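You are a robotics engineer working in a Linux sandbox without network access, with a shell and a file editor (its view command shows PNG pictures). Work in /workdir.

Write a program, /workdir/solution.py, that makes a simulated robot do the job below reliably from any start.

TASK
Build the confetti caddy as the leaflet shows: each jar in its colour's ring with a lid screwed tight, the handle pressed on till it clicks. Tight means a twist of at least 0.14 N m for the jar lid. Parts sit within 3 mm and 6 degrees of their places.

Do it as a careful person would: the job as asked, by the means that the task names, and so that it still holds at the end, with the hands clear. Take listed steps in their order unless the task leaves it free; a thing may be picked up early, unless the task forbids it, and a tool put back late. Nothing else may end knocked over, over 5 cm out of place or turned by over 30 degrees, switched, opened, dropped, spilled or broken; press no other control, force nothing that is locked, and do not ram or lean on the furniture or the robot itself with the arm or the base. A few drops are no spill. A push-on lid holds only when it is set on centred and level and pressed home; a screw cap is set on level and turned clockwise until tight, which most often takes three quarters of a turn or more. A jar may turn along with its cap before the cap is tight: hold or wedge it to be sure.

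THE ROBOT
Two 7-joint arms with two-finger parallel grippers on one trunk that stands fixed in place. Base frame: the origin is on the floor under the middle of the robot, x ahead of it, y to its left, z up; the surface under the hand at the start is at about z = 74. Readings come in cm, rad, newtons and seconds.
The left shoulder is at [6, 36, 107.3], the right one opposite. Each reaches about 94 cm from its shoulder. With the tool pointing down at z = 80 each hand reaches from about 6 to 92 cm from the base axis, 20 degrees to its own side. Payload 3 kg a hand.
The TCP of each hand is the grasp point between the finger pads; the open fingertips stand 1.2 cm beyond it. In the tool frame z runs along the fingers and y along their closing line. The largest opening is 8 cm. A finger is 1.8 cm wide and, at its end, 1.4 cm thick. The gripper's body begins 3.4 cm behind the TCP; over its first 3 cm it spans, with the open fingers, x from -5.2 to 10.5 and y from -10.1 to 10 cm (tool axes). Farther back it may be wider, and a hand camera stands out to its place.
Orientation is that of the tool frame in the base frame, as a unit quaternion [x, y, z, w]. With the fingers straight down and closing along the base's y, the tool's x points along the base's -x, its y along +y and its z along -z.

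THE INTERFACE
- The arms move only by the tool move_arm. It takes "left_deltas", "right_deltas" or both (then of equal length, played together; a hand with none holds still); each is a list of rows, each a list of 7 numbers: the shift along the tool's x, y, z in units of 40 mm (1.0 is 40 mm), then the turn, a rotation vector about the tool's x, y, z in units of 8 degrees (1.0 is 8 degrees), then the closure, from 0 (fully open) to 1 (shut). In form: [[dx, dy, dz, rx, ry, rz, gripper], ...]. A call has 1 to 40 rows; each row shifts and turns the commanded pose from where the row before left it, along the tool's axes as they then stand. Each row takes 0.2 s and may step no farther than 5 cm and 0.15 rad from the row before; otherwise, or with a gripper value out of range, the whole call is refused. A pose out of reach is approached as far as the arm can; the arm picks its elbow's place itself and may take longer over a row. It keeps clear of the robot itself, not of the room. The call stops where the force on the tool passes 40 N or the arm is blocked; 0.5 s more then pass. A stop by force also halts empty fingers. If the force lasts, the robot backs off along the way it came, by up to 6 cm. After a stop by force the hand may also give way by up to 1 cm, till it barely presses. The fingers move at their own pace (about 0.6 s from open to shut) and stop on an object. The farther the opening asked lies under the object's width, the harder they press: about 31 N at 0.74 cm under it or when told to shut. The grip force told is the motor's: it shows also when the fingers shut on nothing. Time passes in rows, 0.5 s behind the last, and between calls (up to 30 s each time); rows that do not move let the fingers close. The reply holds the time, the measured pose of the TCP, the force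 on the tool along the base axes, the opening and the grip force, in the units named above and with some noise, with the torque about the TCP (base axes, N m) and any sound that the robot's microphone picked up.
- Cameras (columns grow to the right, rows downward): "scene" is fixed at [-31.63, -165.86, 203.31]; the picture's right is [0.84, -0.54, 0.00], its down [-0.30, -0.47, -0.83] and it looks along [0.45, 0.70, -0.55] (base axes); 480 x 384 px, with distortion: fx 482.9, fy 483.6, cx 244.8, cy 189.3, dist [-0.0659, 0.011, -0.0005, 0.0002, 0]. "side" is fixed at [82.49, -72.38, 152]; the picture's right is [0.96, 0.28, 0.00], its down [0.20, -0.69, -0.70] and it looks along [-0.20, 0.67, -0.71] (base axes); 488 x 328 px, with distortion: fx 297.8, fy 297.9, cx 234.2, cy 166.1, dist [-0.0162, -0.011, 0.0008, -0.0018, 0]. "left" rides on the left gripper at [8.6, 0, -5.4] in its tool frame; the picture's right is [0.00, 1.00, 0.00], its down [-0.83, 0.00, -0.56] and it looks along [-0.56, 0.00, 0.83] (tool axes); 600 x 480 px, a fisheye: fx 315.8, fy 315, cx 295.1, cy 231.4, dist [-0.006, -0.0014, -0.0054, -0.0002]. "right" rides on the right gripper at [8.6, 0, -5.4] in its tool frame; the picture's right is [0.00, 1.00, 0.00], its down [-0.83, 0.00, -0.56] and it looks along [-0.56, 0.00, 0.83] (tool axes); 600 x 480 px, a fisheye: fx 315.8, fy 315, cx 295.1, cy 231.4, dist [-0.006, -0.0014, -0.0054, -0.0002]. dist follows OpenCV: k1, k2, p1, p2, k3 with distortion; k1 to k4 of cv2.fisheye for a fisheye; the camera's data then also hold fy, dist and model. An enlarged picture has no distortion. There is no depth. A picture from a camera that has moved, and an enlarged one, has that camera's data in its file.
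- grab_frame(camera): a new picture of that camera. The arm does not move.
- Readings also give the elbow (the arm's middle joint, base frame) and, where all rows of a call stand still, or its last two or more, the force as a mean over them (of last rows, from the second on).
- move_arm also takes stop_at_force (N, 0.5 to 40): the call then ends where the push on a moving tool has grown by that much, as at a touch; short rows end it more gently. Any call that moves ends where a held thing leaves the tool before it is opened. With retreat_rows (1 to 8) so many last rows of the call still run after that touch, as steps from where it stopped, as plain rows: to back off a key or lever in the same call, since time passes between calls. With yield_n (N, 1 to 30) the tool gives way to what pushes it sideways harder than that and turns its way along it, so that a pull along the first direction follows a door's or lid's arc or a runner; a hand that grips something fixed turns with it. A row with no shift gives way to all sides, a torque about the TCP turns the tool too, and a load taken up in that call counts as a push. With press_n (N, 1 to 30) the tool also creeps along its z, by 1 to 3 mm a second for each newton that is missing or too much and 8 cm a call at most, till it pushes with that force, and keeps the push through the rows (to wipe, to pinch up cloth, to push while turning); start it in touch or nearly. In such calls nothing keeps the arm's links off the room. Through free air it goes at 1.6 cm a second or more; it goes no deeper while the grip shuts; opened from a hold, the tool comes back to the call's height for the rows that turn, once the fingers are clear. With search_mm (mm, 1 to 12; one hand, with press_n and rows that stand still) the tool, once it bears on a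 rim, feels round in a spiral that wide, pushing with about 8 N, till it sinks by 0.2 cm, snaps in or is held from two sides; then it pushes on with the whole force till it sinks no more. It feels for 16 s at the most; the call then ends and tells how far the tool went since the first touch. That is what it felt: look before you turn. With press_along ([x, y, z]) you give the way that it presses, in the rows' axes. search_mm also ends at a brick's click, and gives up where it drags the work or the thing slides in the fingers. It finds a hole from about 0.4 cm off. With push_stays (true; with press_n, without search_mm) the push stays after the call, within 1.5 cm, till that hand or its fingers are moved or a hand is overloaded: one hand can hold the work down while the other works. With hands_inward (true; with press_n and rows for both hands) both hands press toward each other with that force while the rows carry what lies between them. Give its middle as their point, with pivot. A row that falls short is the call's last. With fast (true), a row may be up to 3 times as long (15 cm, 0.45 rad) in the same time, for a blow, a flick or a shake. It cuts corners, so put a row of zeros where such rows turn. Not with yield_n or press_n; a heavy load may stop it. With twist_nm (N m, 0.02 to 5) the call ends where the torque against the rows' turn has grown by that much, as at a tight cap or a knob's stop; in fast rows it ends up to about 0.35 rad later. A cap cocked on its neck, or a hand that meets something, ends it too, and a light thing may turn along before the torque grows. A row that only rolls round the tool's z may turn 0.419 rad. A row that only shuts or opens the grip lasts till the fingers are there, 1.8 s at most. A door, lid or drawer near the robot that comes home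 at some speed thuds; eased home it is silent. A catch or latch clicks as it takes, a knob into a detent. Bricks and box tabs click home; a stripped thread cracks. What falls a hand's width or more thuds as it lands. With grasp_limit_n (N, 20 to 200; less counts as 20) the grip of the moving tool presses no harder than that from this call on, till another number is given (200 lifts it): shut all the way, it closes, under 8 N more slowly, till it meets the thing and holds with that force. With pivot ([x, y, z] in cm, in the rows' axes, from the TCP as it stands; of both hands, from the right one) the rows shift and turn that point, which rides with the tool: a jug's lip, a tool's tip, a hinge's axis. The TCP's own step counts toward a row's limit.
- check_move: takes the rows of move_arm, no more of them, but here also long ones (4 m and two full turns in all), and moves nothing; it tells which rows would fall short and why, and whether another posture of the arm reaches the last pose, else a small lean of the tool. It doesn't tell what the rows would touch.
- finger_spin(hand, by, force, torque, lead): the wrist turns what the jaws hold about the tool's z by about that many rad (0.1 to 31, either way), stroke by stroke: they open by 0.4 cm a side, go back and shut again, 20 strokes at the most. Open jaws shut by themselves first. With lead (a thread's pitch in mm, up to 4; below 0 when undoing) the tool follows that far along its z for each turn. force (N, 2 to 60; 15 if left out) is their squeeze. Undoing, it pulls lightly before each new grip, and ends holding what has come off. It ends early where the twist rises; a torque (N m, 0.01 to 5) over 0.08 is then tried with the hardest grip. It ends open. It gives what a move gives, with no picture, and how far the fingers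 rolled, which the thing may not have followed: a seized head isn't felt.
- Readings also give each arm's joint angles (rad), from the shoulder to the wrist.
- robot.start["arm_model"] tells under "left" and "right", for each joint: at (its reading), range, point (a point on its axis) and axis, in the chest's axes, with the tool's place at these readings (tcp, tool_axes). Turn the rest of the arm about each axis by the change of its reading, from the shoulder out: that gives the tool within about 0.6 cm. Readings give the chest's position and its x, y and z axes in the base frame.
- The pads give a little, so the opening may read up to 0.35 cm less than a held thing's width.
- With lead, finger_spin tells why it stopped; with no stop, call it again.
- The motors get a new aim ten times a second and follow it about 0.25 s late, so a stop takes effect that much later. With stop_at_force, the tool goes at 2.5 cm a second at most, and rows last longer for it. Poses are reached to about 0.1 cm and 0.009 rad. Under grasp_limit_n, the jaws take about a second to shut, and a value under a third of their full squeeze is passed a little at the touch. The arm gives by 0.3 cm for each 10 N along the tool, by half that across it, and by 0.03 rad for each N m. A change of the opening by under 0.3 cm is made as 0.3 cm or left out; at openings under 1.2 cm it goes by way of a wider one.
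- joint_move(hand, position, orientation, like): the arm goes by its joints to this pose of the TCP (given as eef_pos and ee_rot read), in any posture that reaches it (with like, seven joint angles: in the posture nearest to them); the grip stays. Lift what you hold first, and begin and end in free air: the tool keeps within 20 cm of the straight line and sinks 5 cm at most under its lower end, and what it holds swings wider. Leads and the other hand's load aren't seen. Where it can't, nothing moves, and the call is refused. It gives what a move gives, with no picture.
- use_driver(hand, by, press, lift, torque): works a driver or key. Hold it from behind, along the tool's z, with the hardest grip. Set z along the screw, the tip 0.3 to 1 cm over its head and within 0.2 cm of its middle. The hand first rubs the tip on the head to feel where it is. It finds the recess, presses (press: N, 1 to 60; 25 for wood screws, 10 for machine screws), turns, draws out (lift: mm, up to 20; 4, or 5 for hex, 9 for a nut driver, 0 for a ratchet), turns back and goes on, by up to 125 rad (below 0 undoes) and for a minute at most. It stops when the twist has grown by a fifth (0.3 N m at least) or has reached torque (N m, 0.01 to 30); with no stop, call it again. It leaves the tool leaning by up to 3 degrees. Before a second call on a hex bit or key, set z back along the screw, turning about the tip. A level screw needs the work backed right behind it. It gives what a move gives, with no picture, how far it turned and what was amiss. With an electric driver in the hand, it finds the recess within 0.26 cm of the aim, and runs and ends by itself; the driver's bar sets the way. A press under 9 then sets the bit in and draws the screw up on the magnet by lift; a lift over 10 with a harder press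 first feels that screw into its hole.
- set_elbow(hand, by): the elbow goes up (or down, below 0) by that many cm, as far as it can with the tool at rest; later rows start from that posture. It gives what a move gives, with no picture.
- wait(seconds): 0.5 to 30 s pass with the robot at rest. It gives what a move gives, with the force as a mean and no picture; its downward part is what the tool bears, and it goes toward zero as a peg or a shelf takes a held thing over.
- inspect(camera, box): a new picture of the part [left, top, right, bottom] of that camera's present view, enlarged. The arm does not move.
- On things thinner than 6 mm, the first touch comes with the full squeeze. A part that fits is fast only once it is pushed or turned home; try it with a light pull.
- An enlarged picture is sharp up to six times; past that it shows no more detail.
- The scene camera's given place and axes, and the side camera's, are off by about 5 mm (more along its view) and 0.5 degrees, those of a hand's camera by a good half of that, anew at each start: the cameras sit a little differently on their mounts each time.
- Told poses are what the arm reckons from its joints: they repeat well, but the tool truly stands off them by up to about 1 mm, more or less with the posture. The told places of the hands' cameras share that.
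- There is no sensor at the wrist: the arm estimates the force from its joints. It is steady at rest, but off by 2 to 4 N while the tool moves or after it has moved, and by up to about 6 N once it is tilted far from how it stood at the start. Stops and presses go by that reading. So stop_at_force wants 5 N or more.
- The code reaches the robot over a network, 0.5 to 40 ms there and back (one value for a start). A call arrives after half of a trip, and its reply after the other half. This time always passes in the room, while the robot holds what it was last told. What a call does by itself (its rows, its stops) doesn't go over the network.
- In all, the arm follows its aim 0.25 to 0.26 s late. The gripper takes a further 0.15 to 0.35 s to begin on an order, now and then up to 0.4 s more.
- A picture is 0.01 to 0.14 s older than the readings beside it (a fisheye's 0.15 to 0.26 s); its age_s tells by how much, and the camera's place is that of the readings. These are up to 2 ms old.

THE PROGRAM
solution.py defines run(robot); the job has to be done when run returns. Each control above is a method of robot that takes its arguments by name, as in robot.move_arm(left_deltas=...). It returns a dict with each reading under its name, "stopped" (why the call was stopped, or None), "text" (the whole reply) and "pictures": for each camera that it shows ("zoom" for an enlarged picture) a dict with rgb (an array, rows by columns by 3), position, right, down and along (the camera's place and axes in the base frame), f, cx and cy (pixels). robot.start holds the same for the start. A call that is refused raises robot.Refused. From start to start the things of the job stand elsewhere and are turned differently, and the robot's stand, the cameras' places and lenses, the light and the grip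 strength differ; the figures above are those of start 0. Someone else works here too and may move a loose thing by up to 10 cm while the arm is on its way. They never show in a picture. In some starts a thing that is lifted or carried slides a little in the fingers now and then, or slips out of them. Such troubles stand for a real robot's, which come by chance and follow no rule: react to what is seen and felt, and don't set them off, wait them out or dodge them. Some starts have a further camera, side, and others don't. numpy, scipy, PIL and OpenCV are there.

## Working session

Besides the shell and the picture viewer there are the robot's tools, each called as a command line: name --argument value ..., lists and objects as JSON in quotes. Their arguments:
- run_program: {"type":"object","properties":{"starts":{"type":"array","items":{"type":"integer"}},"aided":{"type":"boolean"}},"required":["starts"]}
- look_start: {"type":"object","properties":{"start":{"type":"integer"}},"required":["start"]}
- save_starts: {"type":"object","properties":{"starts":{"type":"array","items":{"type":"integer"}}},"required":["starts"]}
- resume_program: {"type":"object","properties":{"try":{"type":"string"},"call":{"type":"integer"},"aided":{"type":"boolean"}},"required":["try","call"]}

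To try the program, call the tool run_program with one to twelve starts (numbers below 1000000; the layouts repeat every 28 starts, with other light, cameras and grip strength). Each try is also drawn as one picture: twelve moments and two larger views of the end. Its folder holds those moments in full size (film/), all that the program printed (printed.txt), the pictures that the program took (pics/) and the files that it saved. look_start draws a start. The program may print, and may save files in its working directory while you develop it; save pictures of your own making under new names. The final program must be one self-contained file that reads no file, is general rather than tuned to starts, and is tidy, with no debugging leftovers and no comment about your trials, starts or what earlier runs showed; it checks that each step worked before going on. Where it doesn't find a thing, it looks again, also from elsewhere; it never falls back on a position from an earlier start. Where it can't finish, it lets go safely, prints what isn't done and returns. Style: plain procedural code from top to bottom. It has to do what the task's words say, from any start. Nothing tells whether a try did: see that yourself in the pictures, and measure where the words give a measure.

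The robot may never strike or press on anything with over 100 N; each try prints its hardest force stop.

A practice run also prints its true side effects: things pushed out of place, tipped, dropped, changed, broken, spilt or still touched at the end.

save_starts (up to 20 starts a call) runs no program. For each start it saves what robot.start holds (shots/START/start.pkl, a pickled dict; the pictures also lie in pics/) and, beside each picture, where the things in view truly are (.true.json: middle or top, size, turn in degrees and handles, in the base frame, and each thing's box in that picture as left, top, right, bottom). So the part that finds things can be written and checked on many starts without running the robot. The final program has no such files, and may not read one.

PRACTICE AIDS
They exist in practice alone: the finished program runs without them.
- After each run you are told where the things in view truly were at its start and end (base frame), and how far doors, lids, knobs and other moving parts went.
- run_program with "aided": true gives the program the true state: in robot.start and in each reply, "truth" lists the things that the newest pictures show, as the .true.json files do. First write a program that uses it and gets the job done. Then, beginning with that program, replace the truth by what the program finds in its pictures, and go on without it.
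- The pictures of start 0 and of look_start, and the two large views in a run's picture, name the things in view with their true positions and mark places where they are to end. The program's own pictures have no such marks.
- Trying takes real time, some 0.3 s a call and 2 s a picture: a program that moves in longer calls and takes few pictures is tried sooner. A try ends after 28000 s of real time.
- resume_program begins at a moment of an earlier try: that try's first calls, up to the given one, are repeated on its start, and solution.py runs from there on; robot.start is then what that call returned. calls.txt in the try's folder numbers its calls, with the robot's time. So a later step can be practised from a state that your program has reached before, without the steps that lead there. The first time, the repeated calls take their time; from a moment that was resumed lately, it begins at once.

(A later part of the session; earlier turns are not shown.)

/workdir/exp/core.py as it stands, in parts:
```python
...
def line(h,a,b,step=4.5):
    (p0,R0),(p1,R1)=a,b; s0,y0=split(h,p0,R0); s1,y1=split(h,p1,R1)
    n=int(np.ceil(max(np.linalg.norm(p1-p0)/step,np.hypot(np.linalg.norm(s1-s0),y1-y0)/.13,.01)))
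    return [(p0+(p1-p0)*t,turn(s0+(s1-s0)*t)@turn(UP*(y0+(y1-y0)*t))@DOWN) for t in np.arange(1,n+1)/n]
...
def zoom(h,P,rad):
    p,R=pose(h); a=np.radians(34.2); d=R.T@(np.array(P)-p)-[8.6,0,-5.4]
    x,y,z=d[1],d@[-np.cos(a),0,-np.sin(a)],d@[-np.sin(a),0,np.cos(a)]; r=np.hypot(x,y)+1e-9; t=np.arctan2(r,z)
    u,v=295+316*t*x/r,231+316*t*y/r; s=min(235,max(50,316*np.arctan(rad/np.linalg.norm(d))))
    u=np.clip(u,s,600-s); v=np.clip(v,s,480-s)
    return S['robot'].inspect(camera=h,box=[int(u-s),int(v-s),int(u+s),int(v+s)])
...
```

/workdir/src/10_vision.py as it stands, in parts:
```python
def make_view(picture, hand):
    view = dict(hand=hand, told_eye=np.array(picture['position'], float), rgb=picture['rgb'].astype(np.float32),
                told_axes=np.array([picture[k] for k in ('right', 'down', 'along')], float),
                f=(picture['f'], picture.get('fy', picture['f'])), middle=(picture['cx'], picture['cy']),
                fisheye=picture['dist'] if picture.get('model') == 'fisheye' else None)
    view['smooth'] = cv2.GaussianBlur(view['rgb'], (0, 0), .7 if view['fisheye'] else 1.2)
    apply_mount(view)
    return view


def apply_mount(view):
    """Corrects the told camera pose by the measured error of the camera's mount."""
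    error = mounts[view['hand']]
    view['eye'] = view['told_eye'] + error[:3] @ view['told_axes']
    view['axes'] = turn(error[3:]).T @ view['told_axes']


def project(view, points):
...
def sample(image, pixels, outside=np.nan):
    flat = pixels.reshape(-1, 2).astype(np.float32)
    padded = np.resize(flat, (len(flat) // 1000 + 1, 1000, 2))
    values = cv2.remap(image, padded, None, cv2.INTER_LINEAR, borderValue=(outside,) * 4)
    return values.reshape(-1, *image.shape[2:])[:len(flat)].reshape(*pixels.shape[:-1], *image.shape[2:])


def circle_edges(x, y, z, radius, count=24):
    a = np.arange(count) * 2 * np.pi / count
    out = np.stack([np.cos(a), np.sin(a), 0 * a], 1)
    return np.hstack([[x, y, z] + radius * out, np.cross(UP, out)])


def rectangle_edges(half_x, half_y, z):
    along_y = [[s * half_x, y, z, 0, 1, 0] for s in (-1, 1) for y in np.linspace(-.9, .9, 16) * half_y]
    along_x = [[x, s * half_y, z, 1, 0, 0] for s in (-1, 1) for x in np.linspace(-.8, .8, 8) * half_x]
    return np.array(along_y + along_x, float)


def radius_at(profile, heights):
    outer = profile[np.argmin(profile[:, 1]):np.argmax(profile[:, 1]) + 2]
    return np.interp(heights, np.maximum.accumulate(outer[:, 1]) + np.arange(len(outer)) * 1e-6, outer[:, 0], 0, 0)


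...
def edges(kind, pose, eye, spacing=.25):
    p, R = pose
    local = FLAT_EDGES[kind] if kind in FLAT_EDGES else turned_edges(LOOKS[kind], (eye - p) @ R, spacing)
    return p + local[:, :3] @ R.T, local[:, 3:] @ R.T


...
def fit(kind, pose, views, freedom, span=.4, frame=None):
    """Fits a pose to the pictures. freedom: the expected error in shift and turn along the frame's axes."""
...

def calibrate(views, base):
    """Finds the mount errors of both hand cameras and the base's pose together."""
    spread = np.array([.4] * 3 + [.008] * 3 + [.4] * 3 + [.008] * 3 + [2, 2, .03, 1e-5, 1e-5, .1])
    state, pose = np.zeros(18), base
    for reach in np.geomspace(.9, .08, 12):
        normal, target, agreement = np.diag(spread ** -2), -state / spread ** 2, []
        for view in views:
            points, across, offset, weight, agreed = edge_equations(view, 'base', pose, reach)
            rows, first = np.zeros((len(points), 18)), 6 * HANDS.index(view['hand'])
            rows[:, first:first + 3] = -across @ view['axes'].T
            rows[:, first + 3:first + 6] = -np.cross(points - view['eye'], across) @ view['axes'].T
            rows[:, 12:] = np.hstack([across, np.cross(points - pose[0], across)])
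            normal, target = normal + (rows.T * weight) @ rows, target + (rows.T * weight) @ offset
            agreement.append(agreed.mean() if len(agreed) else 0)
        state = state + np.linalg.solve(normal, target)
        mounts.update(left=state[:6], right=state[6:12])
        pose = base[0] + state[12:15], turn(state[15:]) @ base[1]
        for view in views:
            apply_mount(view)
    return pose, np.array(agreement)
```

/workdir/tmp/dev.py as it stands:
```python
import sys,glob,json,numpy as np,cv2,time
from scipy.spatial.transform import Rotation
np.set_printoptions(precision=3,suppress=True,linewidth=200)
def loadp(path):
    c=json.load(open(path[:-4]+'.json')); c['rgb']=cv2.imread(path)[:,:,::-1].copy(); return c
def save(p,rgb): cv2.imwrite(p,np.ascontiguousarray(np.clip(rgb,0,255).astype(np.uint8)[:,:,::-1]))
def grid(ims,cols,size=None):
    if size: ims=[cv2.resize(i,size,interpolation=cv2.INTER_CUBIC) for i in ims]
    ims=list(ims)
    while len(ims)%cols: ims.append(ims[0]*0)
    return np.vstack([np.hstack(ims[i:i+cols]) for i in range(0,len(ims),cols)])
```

```bash
cd /workdir; cat >> tmp/dev.py <<'E'
UP=np.array([0.,0,1]); HANDS=('left','right')
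def turn(v): return Rotation.from_rotvec(v).as_matrix()
def unit(v): return v/(np.linalg.norm(v,axis=-1,keepdims=True)+1e-12)
def overlay(v,items,c=None,rad=None,size=500,flip=True):
    im=v['rgb']; k=size/max(im.shape[:2]); o=np.zeros(2)
    if c is not None:
        u=project(v,np.array(c,float)); r=rad/np.linalg.norm(c-v['eye'])*v['f'][0]; k=size/2/r; o=u-r
    im=cv2.warpAffine(im,np.array([[k,0,-k*o[0]],[0,k,-k*o[1]]],float),(size,size),flags=cv2.INTER_CUBIC)
    for kind,ps in items:
        for u in (project(v,edges(kind,ps,v['eye'],.15)[0])-o)*k:
            if abs(u).max()<5000: cv2.circle(im,tuple(int(x*16) for x in u),13,(0,255,0) if kind!='jar' else (255,0,0),-1,cv2.LINE_AA,4)
    return im[::-1,::-1].copy() if flip else im
E
cat > tmp/t4.py <<'E'
exec(open('tmp/dev.py').read())
exec(open('src/10_vision.py').read())
FLAT_EDGES={}
LOOKS={k:np.array(v,float) for k,v in dict(
pillar=[(0,-2.4),(.25,-2.4),(.39,-2.15),(.39,-1.5),(.8,-1.5),(.8,1.5),(.39,1.5),(.39,2.15),(.25,2.4),(0,2.4)],
lid=[(0,-.7),(1.7,-.7),(1.7,.55),(1.6,.7),(0,.7)],
jar=[(0,-4.2),(1.8,-4.2),(1.8,-3.4),(1.9,-3.4),(1.9,1.1),(1.8,1.1),(1.8,3.05),(1.42,3.4),(1.42,3.9),(0,3.9)],
scoop=[(0,-5.2),(.55,-5.2),(.55,2),(1.05,2.9),(1.05,5.2),(.92,5.2),(.92,3),(0,3)],
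pen=[(0,-5.6),(.6,-5.6),(.6,3.9),(.5,3.9),(.08,5.6),(0,5.6)],
handle=[(0,-2),(.42,-2),(.42,-4.25),(1.1,-4.25),(1.1,-2.2),(.75,-1.5),(.75,1.3),(1.5,2.1),(1.5,3.6),(1,4.25),(0,4.25)]).items()}
mounts={h:np.zeros(6) for h in HANDS}
d='runs/006_start0/pics/'; I=np.eye(3); ims=[]
def one(f,kind,p,R=I,rad=3,fr=[1,1,1,.01,.01,.01],span=.7):
    v=make_view(loadp(d+f+'_zoom.png'),'left'); ps=(np.array(p,float),R)
    ps,a=fit(kind,ps,[v],fr,span); ps,a=fit(kind,ps,[v],fr,.25); print(f,kind,ps[0],ps[1][:,2],a)
    ims.append(overlay(v,[(kind,ps)],ps[0],rad,600))
one('004','pillar',[55.7,28.5,77.2],rad=2.8)
one('003','scoop',[58.6,32.5,80],rad=5.5)
one('003','pen',[58.6,38.5,80.4],rad=5.8)
one('031','jar',[64.4,-23,79.2],rad=5.8)
one('032','lid',[60.4,-29.8,75.5],rad=2.6)
one('037','jar',[64.4,-23,79.2],rad=4.8)
save('tmp/m.png',grid(ims,3))
E
python3 tmp/t4.py
```

```text
004 pillar [56.072 28.467 77.158] [ 0.003 -0.001  1.   ] [0.757]
003 scoop [58.974 32.436 79.912] [0.004 0.002 1.   ] [0.652]
003 pen [59.142 38.48  80.262] [ 0.005 -0.006  1.   ] [0.564]
031 jar [ 64.685 -22.949  79.407] [ 0.015 -0.004  1.   ] [0.65]
032 lid [ 61.208 -30.183  75.071] [ 0.005 -0.001  1.   ] [0.615]
037 jar [ 64.605 -23.083  79.467] [-0.002 -0.002  1.   ] [0.544]
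```

View /workdir/tmp/m.png

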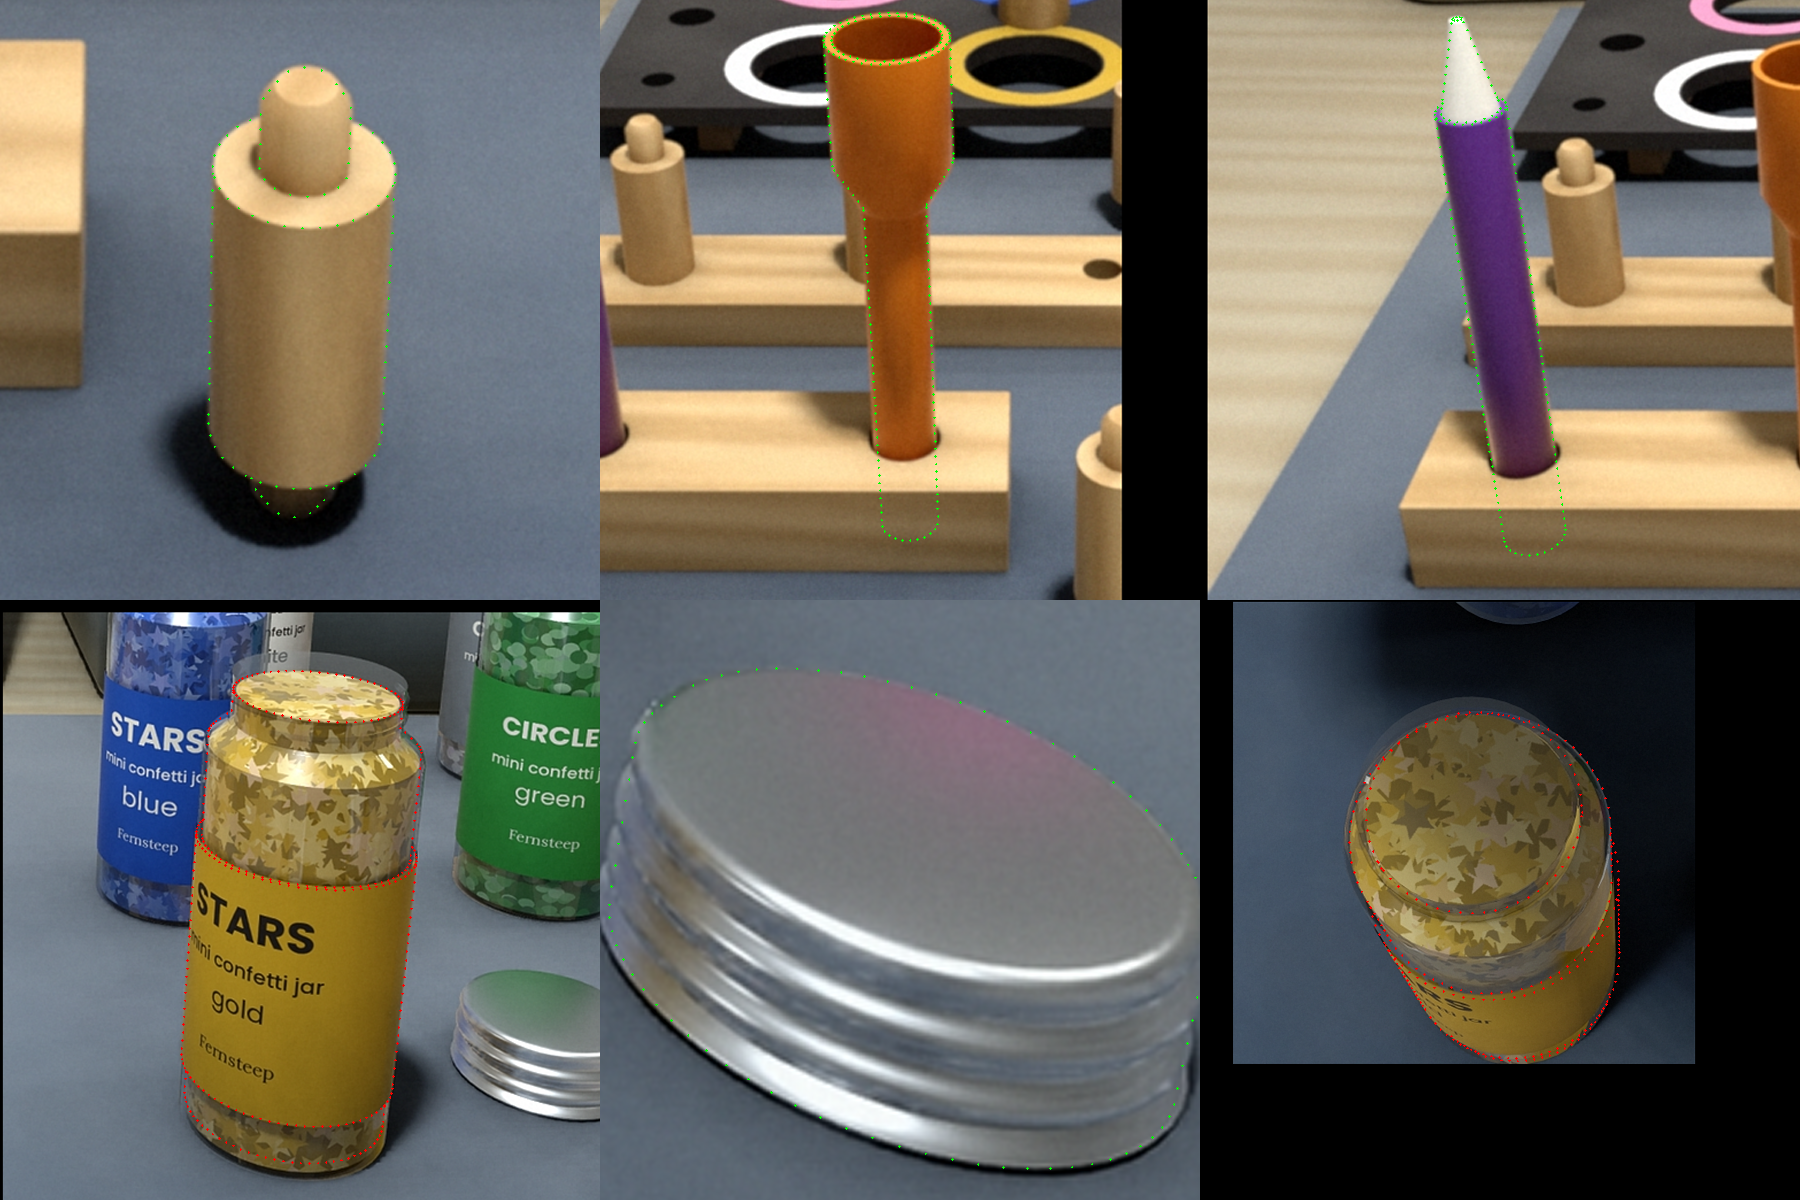

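```bash
cd /workdir; cat > src/00_head.py <<'E'
"""Builds the confetti caddy: pillars, well plate, jars, lids, scoop, pen and handle, in the leaflet's order.

Lengths are in cm, angles in rad unless a name or comment says degrees. A pose is (position, rotation matrix);
a turned part's z axis points to its upper end.
"""
import itertools

import cv2
import numpy as np
from scipy.optimize import least_squares, linear_sum_assignment
from scipy.spatial.transform import Rotation

HANDS = ('left', 'right')
SIDE = {'left': 1, 'right': -1}
OTHER = {'left': 'right', 'right': 'left'}
UP = np.array([0., 0., 1.])
LEVEL = np.eye(3)
DOWN = np.diag([-1., 1., -1.])
CAMERA_PLACE = np.array([8.6, 0, -5.4])
CAMERA_AXES = np.array([[0, 1, 0], [-.827, 0, -.562], [-.562, 0, .827]])

TABLE, MAT_TOP, BASE_TOP, PLATE_TOP = 74., 74.8, 76.6, 80.2
SLABS = {'mat': (16.5, 43.3, MAT_TOP), 'base': (6.25, 12.5, BASE_TOP), 'rack': (1.5, 10.3, 76.), 'stand': (1.7, 4.85, 77.)}
PILLAR_HOLES = [(4.5, -9.8), (4.5, 9.8), (-4.5, -10.7), (-4.5, 10.7)]
TOOL_HOLES = {'pen': (0, -10.6), 'scoop': (0, 10.6)}
RINGS = {'pink': (3.4, 6.2), 'blue': (3.4, 0), 'green': (3.4, -6.2),
         'white': (-3.4, 6.2), 'gold': (-3.4, 0), 'silver': (-3.4, -6.2)}

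# What the cameras see of each turned part: (radius, height) from its lower end to its upper end.
LOOKS = {name: np.array(profile, float) for name, profile in {
    'pillar': [(0, -2.4), (.25, -2.4), (.39, -2.15), (.39, -1.5), (.8, -1.5), (.8, 1.5), (.39, 1.5), (.39, 2.15),
               (.25, 2.4), (0, 2.4)],
    'jar': [(0, -4.3), (1.8, -4.3), (1.8, -3.3), (1.9, -3.3), (1.9, 1.25), (1.78, 1.25), (1.78, 3.1), (1.42, 3.55),
            (1.42, 4.1), (0, 4.1)],
    'lid': [(0, -.7), (1.7, -.7), (1.7, .55), (1.6, .7), (0, .7)],
    'scoop': [(0, -5.2), (.55, -5.2), (.55, 2), (1.05, 2.9), (1.05, 5.2), (.92, 5.2), (.92, 3), (0, 3)],
    'pen': [(0, -5.6), (.58, -5.6), (.58, 3.9), (.5, 3.9), (.1, 5.6), (0, 5.6)],
    'handle': [(0, -2), (.42, -2), (.42, -4.25), (1.1, -4.25), (1.1, -2.2), (.75, -1.5), (.75, 1.3), (1.5, 2.1),
               (1.5, 3.6), (1, 4.25), (0, 4.25)]}.items()}

mounts = {hand: np.zeros(6) for hand in HANDS}
readings = {}
scene = {}
parts = []


# ---------------------------------------------------------------- geometry

def unit(v):
    return v / (np.linalg.norm(v, axis=-1, keepdims=True) + 1e-12)


def turn(vector):
    return Rotation.from_rotvec(vector).as_matrix()


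def compose(a, b):
    return a[0] + a[1] @ b[0], a[1] @ b[1]


def invert(pose):
    return -pose[1].T @ pose[0], pose[1].T


def heading(angle):
    return np.array([np.cos(angle), np.sin(angle), 0])


def tipped(tilt, bearing):
    """The rotation that leans the upward axis by tilt toward a bearing."""
    return turn(tilt * np.cross(UP, heading(bearing)))


def tilt_of(pose):
    return np.arccos(np.clip(pose[1][2, 2], -1, 1))


def hand_boxes(width):
    """The gripper as boxes (lowest corner, highest corner) in the tool frame; the first six are the fingers."""
    fingers = [(.9, 1.4, -.65, 1.15), (1, 2, -1.6, -.65), (1.05, 2.6, -3.4, -1.6)]
    boxes = [[(-x, min(s * width / 2, s * (width / 2 + thick)), low), (x, max(s * width / 2, s * (width / 2 + thick)), high)]
             for x, thick, low, high in fingers for s in (-1, 1)]
    boxes += [[(-1.6, -10.3, -4.8), (1.6, 10.3, -3.4)], [(-2, -10.3, -11.3), (2, 10.3, -4.8)],
              [(-5.2, -1.6, -10.5), (-2, 1.6, -4.3)], [(7.3, -1.5, -8.3), (10.7, 1.5, -4.5)],
              [(2, -1, -10), (7.5, 1, -6.5)]]
    return np.array(boxes, float)


def box_points(low, high, spacing):
    axes = [np.linspace(a, b, int((b - a) / spacing) + 2) for a, b in zip(low, high)]
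    points = np.stack(np.meshgrid(*axes), -1).reshape(-1, 3)
    return points[((points == low) | (points == high)).any(1)]


E
python3 - <<'E'
s=open('/workdir/src/10_vision.py').read()
a=s.index('def make_view'); b=s.index('def apply_mount')
s='''# ---------------------------------------------------------------- pictures and model edges

def make_view(picture, hand, width):
    """A hand camera's picture with its geometry; what the gripper hides is blanked."""
    view = dict(hand=hand, told_eye=np.array(picture['position'], float), rgb=picture['rgb'].astype(np.float32),
                told_axes=np.array([picture[k] for k in ('right', 'down', 'along')], float),
                f=(picture['f'], picture.get('fy', picture['f'])), middle=(picture['cx'], picture['cy']),
                fisheye=picture['dist'] if picture.get('model') == 'fisheye' else None, fields={})
    apply_mount(view)
    hidden = (picture['rgb'].max(2) == 0).astype(np.uint8) * bool(view['fisheye'])
    hidden = cv2.dilate(cv2.morphologyEx(hidden, cv2.MORPH_OPEN, np.ones((9, 9))), np.ones((9, 9)))
    palm = [[(-1.6, y, -4.8), (1.6, y + 2, -3.4)] for y in range(-10, 10, 2)]
    for low, high in [*hand_boxes(width)[:6], *np.array(palm)]:
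        corners = view['told_eye'] + (box_points(low, high, 9) - CAMERA_PLACE) @ CAMERA_AXES.T @ view['told_axes']
        cv2.fillConvexPoly(hidden, cv2.convexHull(np.clip(project(view, corners), -2e4, 2e4).astype(np.int32)), 1)
    view['smooth'] = cv2.GaussianBlur(view['rgb'], (0, 0), .7 if view['fisheye'] else 1.2)
    view['smooth'][hidden > 0] = np.nan
    return view


'''+s[b:]
s=s[:s.index('def calibrate')]
s=s.replace("def radius_at","""HOLE_EDGES = ([circle_edges(x, y, 0, .42) for x, y in PILLAR_HOLES]
              + [circle_edges(x, y, 0, .65) for x, y in TOOL_HOLES.values()])
FLAT_EDGES = {name: rectangle_edges(x, y, 0) for name, (x, y, _) in SLABS.items()}
FLAT_EDGES['base'] = np.vstack([FLAT_EDGES['base'], *HOLE_EDGES])
FLAT_EDGES['plate'] = np.vstack([circle_edges(x, y, 0, r) for x, y in RINGS.values() for r in (2.04, 2.75)])


def radius_at""")
s+='''def edge_field(view, blur):
    """The direction of the picture's edges as a doubled angle; its length is near 1 on a clear edge."""
    blur = round(max(blur, 1.) * 2) / 2
    if blur not in view['fields']:
        smooth = cv2.GaussianBlur(np.log(view['rgb'] + 10), (0, 0), blur)
        gx, gy = (cv2.Sobel(smooth, -1, *order, scale=blur / 8) for order in ((1, 0), (0, 1)))
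        xx, yy, xy = (gx * gx).sum(2), (gy * gy).sum(2), (gx * gy).sum(2)
        field = np.dstack([xx - yy, 2 * xy]) / (xx + yy + .05 ** 2)[..., None]
        view['fields'][blur] = field * np.isfinite(view['smooth'][..., :1])
    return view['fields'][blur]


def edge_scores(view, kind, R, centres, blur):
    """How well the picture's edges match the part at each of some neighbouring places (1 at best)."""
    middle = centres.mean(0)
    points, tangents = edges(kind, (middle, R), view['eye'], .3 + 1.5 * blur)
    du, dv = unit(project(view, points + .1 * tangents) - project(view, points)).T
    field = edge_field(view, blur * view['f'][0] / np.linalg.norm(middle - view['eye']))
    found = sample(field, project(view, centres[:, None] + (points - middle)), 0)
    return (found[..., 0] @ (dv * dv - du * du) - found[..., 1] @ (2 * du * dv)) / len(points)


def flat_grid(middle, half_x, half_y, step):
    xs, ys = (np.arange(-int(half / step), int(half / step) + 1) * step for half in (half_x, half_y))
    return middle + np.stack(np.broadcast_arrays(xs[:, None], ys, 0), -1)


def lock_on(kind, pose, views, reach, step=.12):
    """Shifts a pose sideways, by reach at most, to where its edges match the pictures best."""
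    centres = flat_grid(pose[0], reach, reach, step).reshape(-1, 3)
    scores = np.mean([edge_scores(view, kind, pose[1], centres, step) for view in views], 0)
    return centres[scores.argmax()], pose[1]


def tint(rgb):
    """Colour without brightness: log(red / green) and log(blue / green)."""
    logs = np.log(rgb + 3)
    return logs[..., ::2] - logs[..., 1:2]


def middle_value(values):
    """The median over the first axis, leaving out what is not seen."""
    ordered, count = np.sort(values, 0), np.isfinite(values).sum(0, keepdims=True)
    return np.take_along_axis(ordered, count // 2 - (count == len(values)) * (len(values) == 1), 0)[0]


def find_slab(name, views, middle, half_x, half_y, yaws):
    """Finds the blue mat on the wooden table, or a wooden slab on the mat, by its size."""
    size_x, size_y, top = SLABS[name]
    step, best = .25, (-np.inf, None)
    for yaw in yaws:
        places = flat_grid(0, half_x + 3, half_y + 3, step) @ turn(UP * yaw).T + [*middle[:2], top]
        colours = [tint(sample(view['smooth'], project(view, places))) for view in views]
        warmth = middle_value(np.array([c[..., 0] - c[..., 1] for c in colours]))
        warm = np.nan_to_num(np.clip((warmth - scene.get('neutral', 0)) * 3, -1, 1)) * (-1 if name == 'mat' else 1)
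        inner, outer = (cv2.boxFilter(warm, -1, (int(2 * (size_y + m) / step) | 1, int(2 * (size_x + m) / step) | 1),
                                      normalize=False, borderType=cv2.BORDER_CONSTANT) for m in (0, 1.5))
        score = inner / (4 * size_x * size_y) - (outer - inner) / (6 * (size_x + size_y) + 9)
        best = max(best, (score.max() * step ** 2 / 2, (places.reshape(-1, 3)[score.argmax()], turn(UP * yaw))),
                   key=lambda b: b[0])
    return best[1], best[0]


def calibrate(views, base):
    """Finds the base's pose and the mount errors of both hand cameras from views of the base's holes."""
    holes = np.array([(x, y, 0) for x, y in [*PILLAR_HOLES, *TOOL_HOLES.values()]], float)
    sights = []
    for view in views:
        seen = np.isfinite(sample(view['smooth'], project(view, base[0] + holes @ base[1].T))[:, 0])
        if seen.sum() >= 4:
            pose = lock_on('base', base, [view], 1.5, .15)
            pose, agreement = fit('base', pose, [view], [.5, .5, .5, .01, .01, .02], .35)
            if agreement[0] > .6:
                sights.append((view, holes[seen], (pose[0] + holes[seen] @ pose[1].T - view['eye']) @ view['axes'].T))
    spread = np.array(([.3] * 3 + [.007] * 3) * 2 + [3, 3, .03, .1])

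    def misfit(x):
        errors = [x / spread]
        for view, local, sight in sights:
            mount = x[6 * HANDS.index(view['hand']):][:6]
            places = base[0] + x[12:15] + local @ (turn(UP * x[15]) @ base[1]).T
            expected = ((places - view['told_eye']) @ view['told_axes'].T - mount[:3]) @ turn(mount[3:])
            errors.append(np.cross(unit(sight), expected).ravel() / (.12 if view['fisheye'] else .08))
        return np.concatenate(errors)

    x = least_squares(misfit, np.zeros(16), x_scale=spread, loss='soft_l1', f_scale=2).x
    mounts.update(left=x[:6], right=x[6:12])
    for view in views:
        apply_mount(view)
    counts = [sum(view['hand'] == hand for view, _, _ in sights) for hand in HANDS]
    return (base[0] + x[12:15], turn(UP * x[15]) @ base[1]), min(counts)


'''
open('/workdir/src/10_vision.py','w').write(s)
E
cat >> tmp/dev.py <<'E'
def load_src(*names):
    for f in sorted(glob.glob('src/*.py')):
        if not names or any(n in f for n in names): exec(compile(open(f).read(),f,'exec'),globals())
def survey017(d):
    L=json.load(open(d+'log.json')); scene.clear(); parts.clear(); mounts.update(left=np.zeros(6),right=np.zeros(6))
    W=[make_view(loadp(f),'left' if 'left' in f else 'right',8) for f in sorted(glob.glob(d+'pics/*_left.png')+glob.glob(d+'pics/*_right.png'))]
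    Z=[make_view(loadp(f),HANDS[i//3],8) for i,f in enumerate(sorted(glob.glob(d+'pics/*zoom.png')))]
    return L['truth'],W,Z
E
cat > tmp/t5.py <<'E'
exec(open('tmp/dev.py').read()); load_src('00','10')
for d in sorted(glob.glob('runs/017_start*/')):
    T,W,Z=survey017(d); pl=np.array([t for t in T if t['name']=='well plate'][0]['centre']); t0=time.time()
    mat,s=find_slab('mat',W[:2],np.array([65,0]),45,75,np.radians(np.arange(-12,13,2)))
    base,s2=find_slab('base',W[:2],mat[0],17,44,np.radians(np.arange(-12,13,2)))
    b0=base[0]
    base,n=calibrate(W[2:]+Z,base)
    mat,a=fit('mat',mat,W[2:10],[1,1,0,0,0,.03],1.)
    out=[]
    for nm in ('rack','stand'):
        ps,sc=find_slab(nm,W[2:10],mat[0]+[0,22,0],17,22,[0.]); ps,a=fit(nm,ps,W[2:10],[.5,.5,.2,0,0,.02],.5); out+=[nm,(ps[0]-pl*[1,1,0]).round(2),round(sc,2)]
    P=lock_on('plate',(np.array([*pl[:2],76.6]),LEVEL),W[2:10],1); P,a=fit('plate',P,W[2:10],[.5,.5,.2,.01,.01,.02],.3)
    print(d[9:],round(s,2),round(s2,2),n,'mat',(mat[0]-pl)[:2].round(2),'base',(b0-base[0])[:2].round(1),(base[0]-pl*[1,1,0]).round(2),round(base[1][1,0],4),'plate',(P[0]-pl*[1,1,0]).round(2),round(P[1][1,0],4),*out,round(time.time()-t0,1))
save('tmp/m.png',grid([np.nan_to_num(v['smooth'],nan=255)[::-1,::-1]*[1,1,1] for v in (W[2],W[7])],2))
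E
python3 tmp/t5.py
```

```text
start1/ 0.43 0.46 1 mat [ -9.1  -28.57] base [-0.2 -0.1] [ -5.43 -29.23  76.6 ] -0.0076 plate [-0.14  0.31 76.7 ] 0.0068 rack [-13.86   1.49  76.  ] 0.61 stand [-21.61   4.9   77.1 ] 0.56 1.3
start10/ 0.41 0.58 6 mat [ -9.24 -29.07] base [-0.6  0.8] [ -5.56 -29.51  76.6 ] -0.0 plate [-0.04 -0.03 76.5 ] 0.001 rack [-13.58   0.71  75.94] 0.65 stand [-21.52   4.27  76.99] 0.6 1.3
start11/ 0.44 0.52 9 mat [ -9.09 -28.86] base [-0.2 -0.5] [ -5.42 -29.47  76.53] 0.005 plate [-0.05  0.06 76.53] 0.0018 rack [-13.52   0.8   75.86] 0.58 stand [-27.47  -3.94  76.98] 0.51 1.3
start12/ 0.35 0.59 1 mat [ -9.05 -39.69] base [-0.6  0. ] [ -5.42 -29.68  76.6 ] 0.0033 plate [ 0.11 -0.04 76.64] -0.0025 rack [-13.42  -0.19  76.01] 0.62 stand [-14.29  -4.81  76.88] 0.63 1.3
start2/ 0.28 0.56 2 mat [ -9.1  -29.22] base [-0.5 -0.3] [ -5.43 -29.59  76.58] -0.0006 plate [ 0.08 -0.1  76.56] -0.0008 rack [-13.42   1.06  75.99] 0.85 stand [-21.3    5.31  76.99] 0.72 1.3
start20/ 0.31 0.35 0 mat [ -9.16 -28.76] base [0. 0.] [-30.75 -59.43  76.6 ] -0.2079 plate [ 0.11  0.25 76.36] 0.005 rack [-13.5    1.32  75.94] 0.56 stand [-27.89 -26.94  77.  ] 0.46 0.9
start22/ 0.37 0.67 9 mat [ -9.18 -29.22] base [-0.2  0.3] [ -5.49 -29.53  76.58] -0.0005 plate [-0.03 -0.   76.62] 0.0008 rack [-13.55   1.21  76.01] 0.82 stand [-21.47   5.43  76.98] 0.65 1.3
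start24/ 0.36 0.51 9 mat [ -9.21 -29.26] base [-0.9  0.1] [ -5.54 -29.58  76.6 ] 0.0005 plate [-0.07 -0.08 76.67] 0.0036 rack [-13.62   1.06  76.09] 0.65 stand [-20.32 -11.73  77.  ] 0.61 1.3
start25/ 0.39 0.6 1 mat [ -8.94 -29.12] base [-0.2  1. ] [ -5.46 -29.88  76.6 ] 0.0105 plate [ 0.12 -0.34 76.43] 0.0006 rack [-13.44   0.92  75.87] 0.64 stand [-21.44   3.91  77.05] 0.58 1.3
start26/ 0.36 0.48 2 mat [ -9.09 -29.37] base [-0.7 -0.2] [ -5.46 -29.47  76.6 ] 0.0014 plate [ 0.14  0.09 76.52] -0.0011 rack [-13.45   1.33  76.01] 0.6 stand [-27.69  -5.63  77.01] 0.51 1.3
start27/ 0.36 0.41 8 mat [ -9.04 -28.85] base [-1.4  0.8] [ -5.52 -29.5   76.62] 0.0005 plate [-0.01 -0.01 76.67] 0.0027 rack [-13.51   0.77  76.  ] 0.62 stand [-27.8   -4.29  76.99] 0.51 1.4
start3/ 0.37 0.49 1 mat [ -9.23 -28.44] base [-0.4  1.3] [ -5.52 -29.41  76.6 ] 0.0048 plate [-0.26  0.32 76.78] 0.0018 rack [-13.81   1.08  76.21] 0.62 stand [-21.66   6.    77.04] 0.54 1.3
```

View /workdir/tmp/m.png

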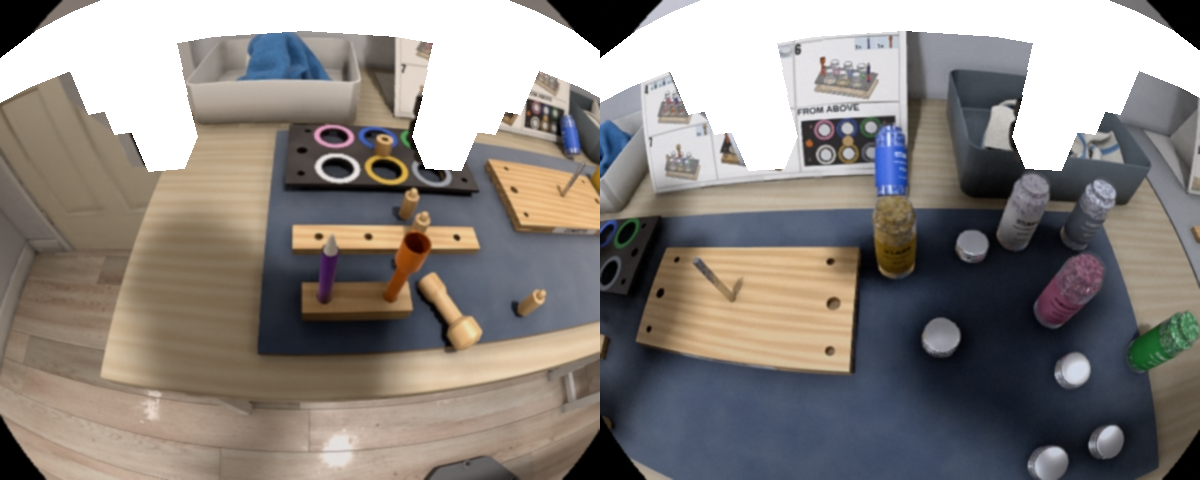

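```bash
cd /workdir; python3 - <<'E'
s=open('src/10_vision.py').read()
a=s.index('def lock_on'); b=s.index('def tint')
s=s[:a]+'''def lock_on(kind, pose, views, reach, step=.12, turns=(LEVEL,)):
    """Shifts a pose sideways, by reach at most, and turns it to where its edges match the pictures best."""
    centres = flat_grid(pose[0], reach, reach, step).reshape(-1, 3)
    scores = np.array([sum(edge_scores(view, kind, R @ pose[1], centres, step) for view in views) for R in turns])
    which, where = np.unravel_index(scores.argmax(), scores.shape)
    return centres[where], turns[which] @ pose[1]


'''+s[b:]
s=s.replace("pose = lock_on('base', base, [view], 1.5, .15)","pose = lock_on('base', base, [view], 2, .2, turn(np.arange(-.06, .07, .02)[:, None] * UP))")
s=s.replace("""        warm = np.nan_to_num(np.clip((warmth - scene.get('neutral', 0)) * 3, -1, 1)) * (-1 if name == 'mat' else 1)
""","""        neutral = np.nanpercentile(warmth, [10, 90]).mean()
        warm = np.nan_to_num(np.clip((warmth - neutral) * 4, -1, 1)) * (-1 if name == 'mat' else 1)
""")
s=s.replace("count // 2 - (count == len(values)) * (len(values) == 1)","count // 2")
open('src/10_vision.py','w').write(s)
E
cat > tmp/t5.py <<'E'
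exec(open('tmp/dev.py').read()); load_src('00','10'); import pickle
ims=[]; C={}
for d in sorted(glob.glob('runs/017_start*/')):
    T,W,Z=survey017(d); pl=np.array([t for t in T if t['name']=='well plate'][0]['centre']); t0=time.time()
    mat,s=find_slab('mat',W[4:6],np.array([65,0]),45,75,np.radians(np.arange(-12,13,2)))
    base,s2=find_slab('base',W[4:6],mat[0],17,44,np.radians(np.arange(-12,13,2)))
    b0=base[0]
    base,n=calibrate(W[2:]+Z,base); C[d]=(dict(mounts),base)
    P=lock_on('plate',(np.array([*pl[:2],76.6]),LEVEL),W[2:10],1); P,a=fit('plate',P,W[2:10],[.5,.5,.2,.01,.01,.02],.3)
    print(d[9:],round(s,2),round(s2,2),n,'mat',(mat[0]-pl)[:2].round(2),'base',(b0-base[0])[:2].round(1),(base[0]-pl*[1,1,0]).round(2),round(base[1][1,0],4),'plate',(P[0]-pl*[1,1,0]).round(2),round(P[1][1,0],4),round(time.time()-t0,1))
    if 'start22' in d:
        for z,(x0,x1,y0,y1),vs in ((76,(-17,-10,-12,14),(2,8)),(77,(-24.5,-17.5,-7,19),(2,8)),(74.8,(-29,-22,-2,24),(2,)),(74.8,(4,11,-2,24),(8,)),(74.8,(-29,-22,-84,-58),(3,)),(74.8,(4,11,-84,-58),(9,))):
          for k in vs:
            g=np.stack(np.broadcast_arrays(pl[0]+np.arange(x1,x0,-1/30)[:,None],pl[1]+np.arange(y1,y0,-1/30),z),-1)
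            im=np.nan_to_num(sample(W[k]['rgb'],project(W[k],g))).copy()
            for y in range(y0,y1): cv2.line(im,((y1-y)*30,0),((y1-y)*30,8),(255,255,0)); y%2 or cv2.putText(im,str(y),((y1-y)*30-8,20),0,.4,(255,255,0))
            for x in range(int(x0),int(x1)): cv2.line(im,(0,int((x1-x)*30)),(8,int((x1-x)*30)),(255,255,0)); cv2.putText(im,str(x),(10,int((x1-x)*30)+4),0,.4,(255,255,0))
            ims.append(im[:210,:780])
pickle.dump(C,open('tmp/cal017.pkl','wb'))
save('tmp/m.png',grid(ims,2))
E
python3 tmp/t5.py
```

```text
start1/ 0.37 0.7 9 mat [ -8.9 -28.5] base [-0.2  0.1] [ -5.42 -29.39  76.59] 0.0021 plate [-0.02  0.15 76.62] 0.0015 1.5
start10/ 0.42 0.75 6 mat [ -9.15 -28.75] base [-0.8 -0.2] [ -5.56 -29.52  76.6 ] -0.0004 plate [-0.05 -0.03 76.55] 0.0011 1.4
start11/ 0.38 0.72 9 mat [ -8.9 -28.5] base [-0.8  0.1] [ -5.42 -29.46  76.53] 0.0049 plate [-0.06  0.06 76.53] 0.0021 1.5
start12/ 0.4 0.65 0 mat [ -8.65 -29.5 ] base [-0.4  0. ] [ -5.55 -29.84  76.6 ] -0.0295 plate [ 0.18 -0.09 76.68] -0.0019 1.3
start2/ 0.34 0.66 7 mat [ -9.15 -29.25] base [-0.7 -0.6] [ -5.46 -29.55  76.59] 0.0001 plate [ 0.05 -0.07 76.58] -0.0002 1.4
start20/ 0.37 0.7 9 mat [ -8.9  -34.75] base [-0.7  0.2] [ -5.49 -29.47  76.57] 0.0026 plate [ 0.01  0.05 76.54] 0.002 1.4
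start22/ 0.39 0.64 9 mat [ -8.9  -29.25] base [-0.4 -0. ] [ -5.49 -29.53  76.58] -0.0002 plate [-0.03 -0.   76.62] 0.0008 1.4
start24/ 0.41 0.73 9 mat [ -9.15 -29.5 ] base [-0.9 -0.1] [ -5.54 -29.58  76.6 ] 0.0005 plate [-0.07 -0.08 76.67] 0.0035 1.4
start25/ 0.39 0.7 9 mat [ -8.65 -29.25] base [-0.2 -0.2] [ -5.43 -29.55  76.6 ] 0.0014 plate [ 0.03  0.02 76.53] 0.001 1.4
start26/ 0.4 0.69 9 mat [ -8.9  -29.25] base [-0.6 -0.1] [ -5.52 -29.52  76.6 ] -0.0003 plate [-0.01 -0.03 76.57] 0.0019 1.4
start27/ 0.27 0.59 8 mat [ -8.9 -37.5] base [-1.6  0.2] [ -5.52 -29.5   76.61] 0.0003 plate [-0.01 -0.02 76.7 ] 0.0019 1.4
start3/ 0.37 0.66 9 mat [ -9.15 -42.25] base [-0.7  0.5] [ -5.47 -29.54  76.59] 0.0006 plate [ 0.   -0.01 76.57] -0.0 1.4
```

View /workdir/tmp/m.png

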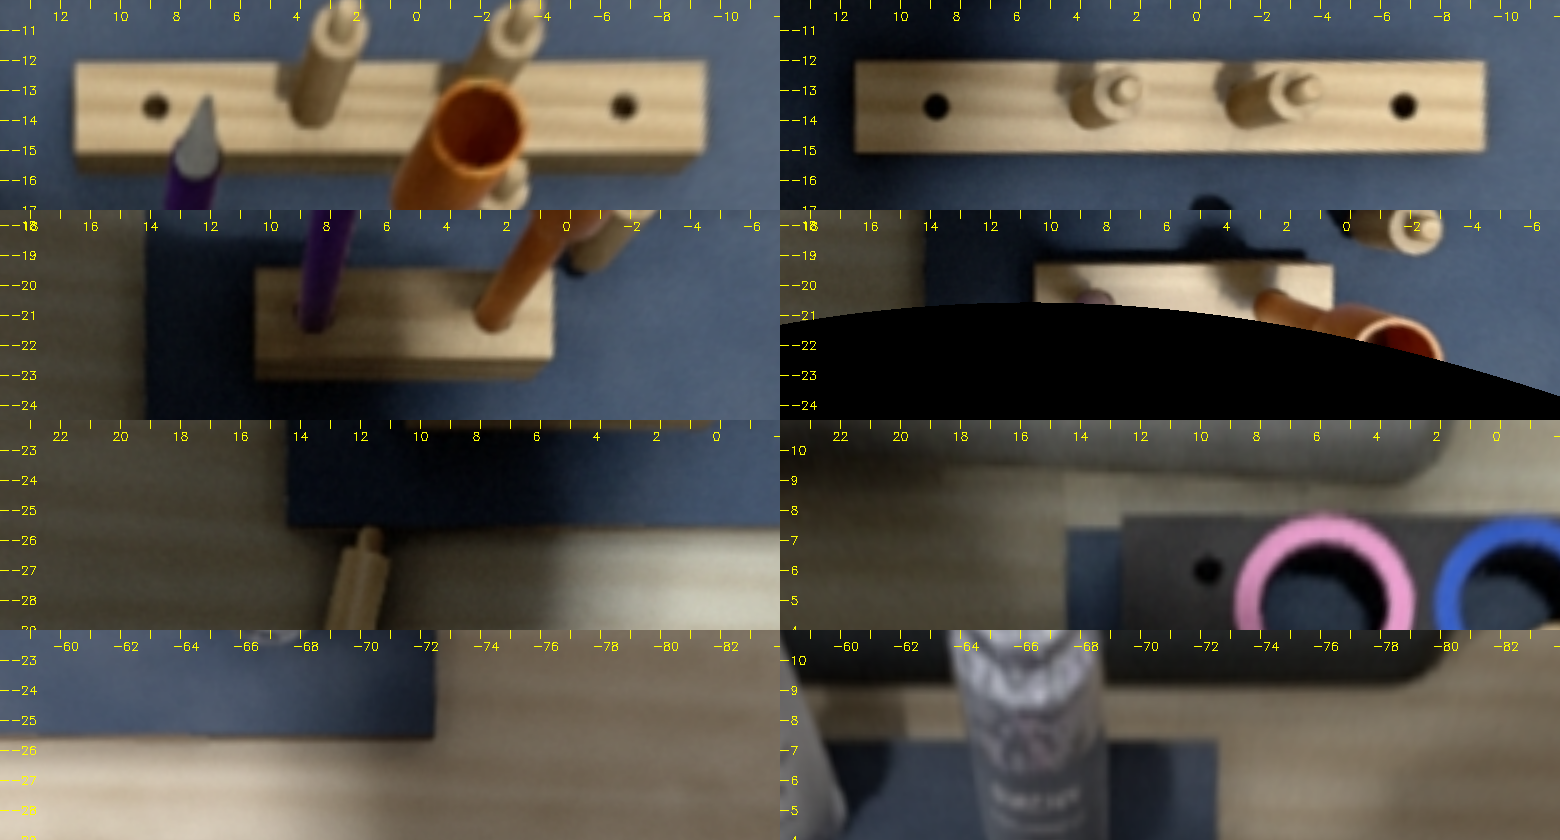

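```bash
cd /workdir
python3 - <<'E'
s=open('src/00_head.py').read()
s=s.replace("'mat': (16.5, 43.3, MAT_TOP)","'mat': (16.5, 43.5, MAT_TOP)").replace("(1.5, 10.3, 76.)","(1.5, 10.5, 76.)").replace("(1.7, 4.85, 77.)","(1.5, 5, 77.)")
open('src/00_head.py','w').write(s)
s=open('src/10_vision.py').read()
a=s.index("        inner, outer = (cv2.boxFilter"); b=s.index("    return best[1], best[0]")
s=s[:a]+'''        sizes = [(int(2 * (size_y + m) / step) | 1, int(2 * (size_x + m) / step) | 1) for m in (-1.5, 0, 1.5)]
        core, slab, around = (cv2.boxFilter(warm, -1, size, normalize=False, borderType=cv2.BORDER_CONSTANT) for size in sizes)
        areas = np.diff(np.prod(sizes, 1))
        score = ((slab - core) / areas[0] - (around - slab) / areas[1]) / 2
        if score.max() > best[0]:
            best = score.max(), (places.reshape(-1, 3)[score.argmax()], turn(UP * yaw))
'''+s[b:]
open('src/10_vision.py','w').write(s)
E
cat > tmp/t6.py <<'E'
exec(open('tmp/dev.py').read()); load_src('00','10')
ims=[]
for d in ('runs/017_start12/','runs/017_start10/','runs/017_start2/'):
    T,W,Z=survey017(d); pl=np.array([t for t in T if t['name']=='well plate'][0]['centre'])
    mat,s=find_slab('mat',W[4:6],np.array([65,0]),45,75,np.radians(np.arange(-12,13,2)))
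    base,s2=find_slab('base',W[4:6],mat[0],17,44,np.radians(np.arange(-12,13,2))); print(mat[0]-pl,base[0]-pl,base[1][1,0])
    out=[]
    for v in W[2:]+Z:
        p=lock_on('base', base, [v], 2, .2, turn(np.arange(-.06, .07, .02)[:, None] * UP))
        q,a=fit('base', p, [v], [.5, .5, .5, .01, .01, .02], .35); out.append(a[0])
        if 'start12' in d and len(out) in (3,4,9,15,16,19): ims.append(overlay(v,[('base',q)],base[0],17))
    print(np.round(out,2))
save('tmp/m.png',grid(ims,3))
E
python3 tmp/t6.py
```

```text
[ -8.65 -29.25  -2.6 ] [ -5.924 -29.691  -0.8  ] -0.0697564737441253
[0.88 0.87 0.89 0.89 0.9  0.89 0.92 0.9  0.9  0.9  0.91 0.89 0.88 0.89 0.91 0.9  0.91 0.91 0.9  0.88]
[ -8.9  -28.75  -2.6 ] [ -6.4  -29.75  -0.8 ] 0.0
[0.81 0.68 0.84 0.83 0.83 0.54 0.86 0.83 0.83 0.84 0.81 0.85 0.53 0.86 0.89 0.88 0.88 0.9  0.56 0.88]
[ -9.15 -28.25  -2.6 ] [ -6.213 -30.104  -0.8  ] -0.03489949670250097
[0.87 0.87 0.87 0.9  0.9  0.91 0.91 0.9  0.9  0.88 0.9  0.91 0.55 0.91 0.91 0.9  0.91 0.92 0.55 0.9 ]
```

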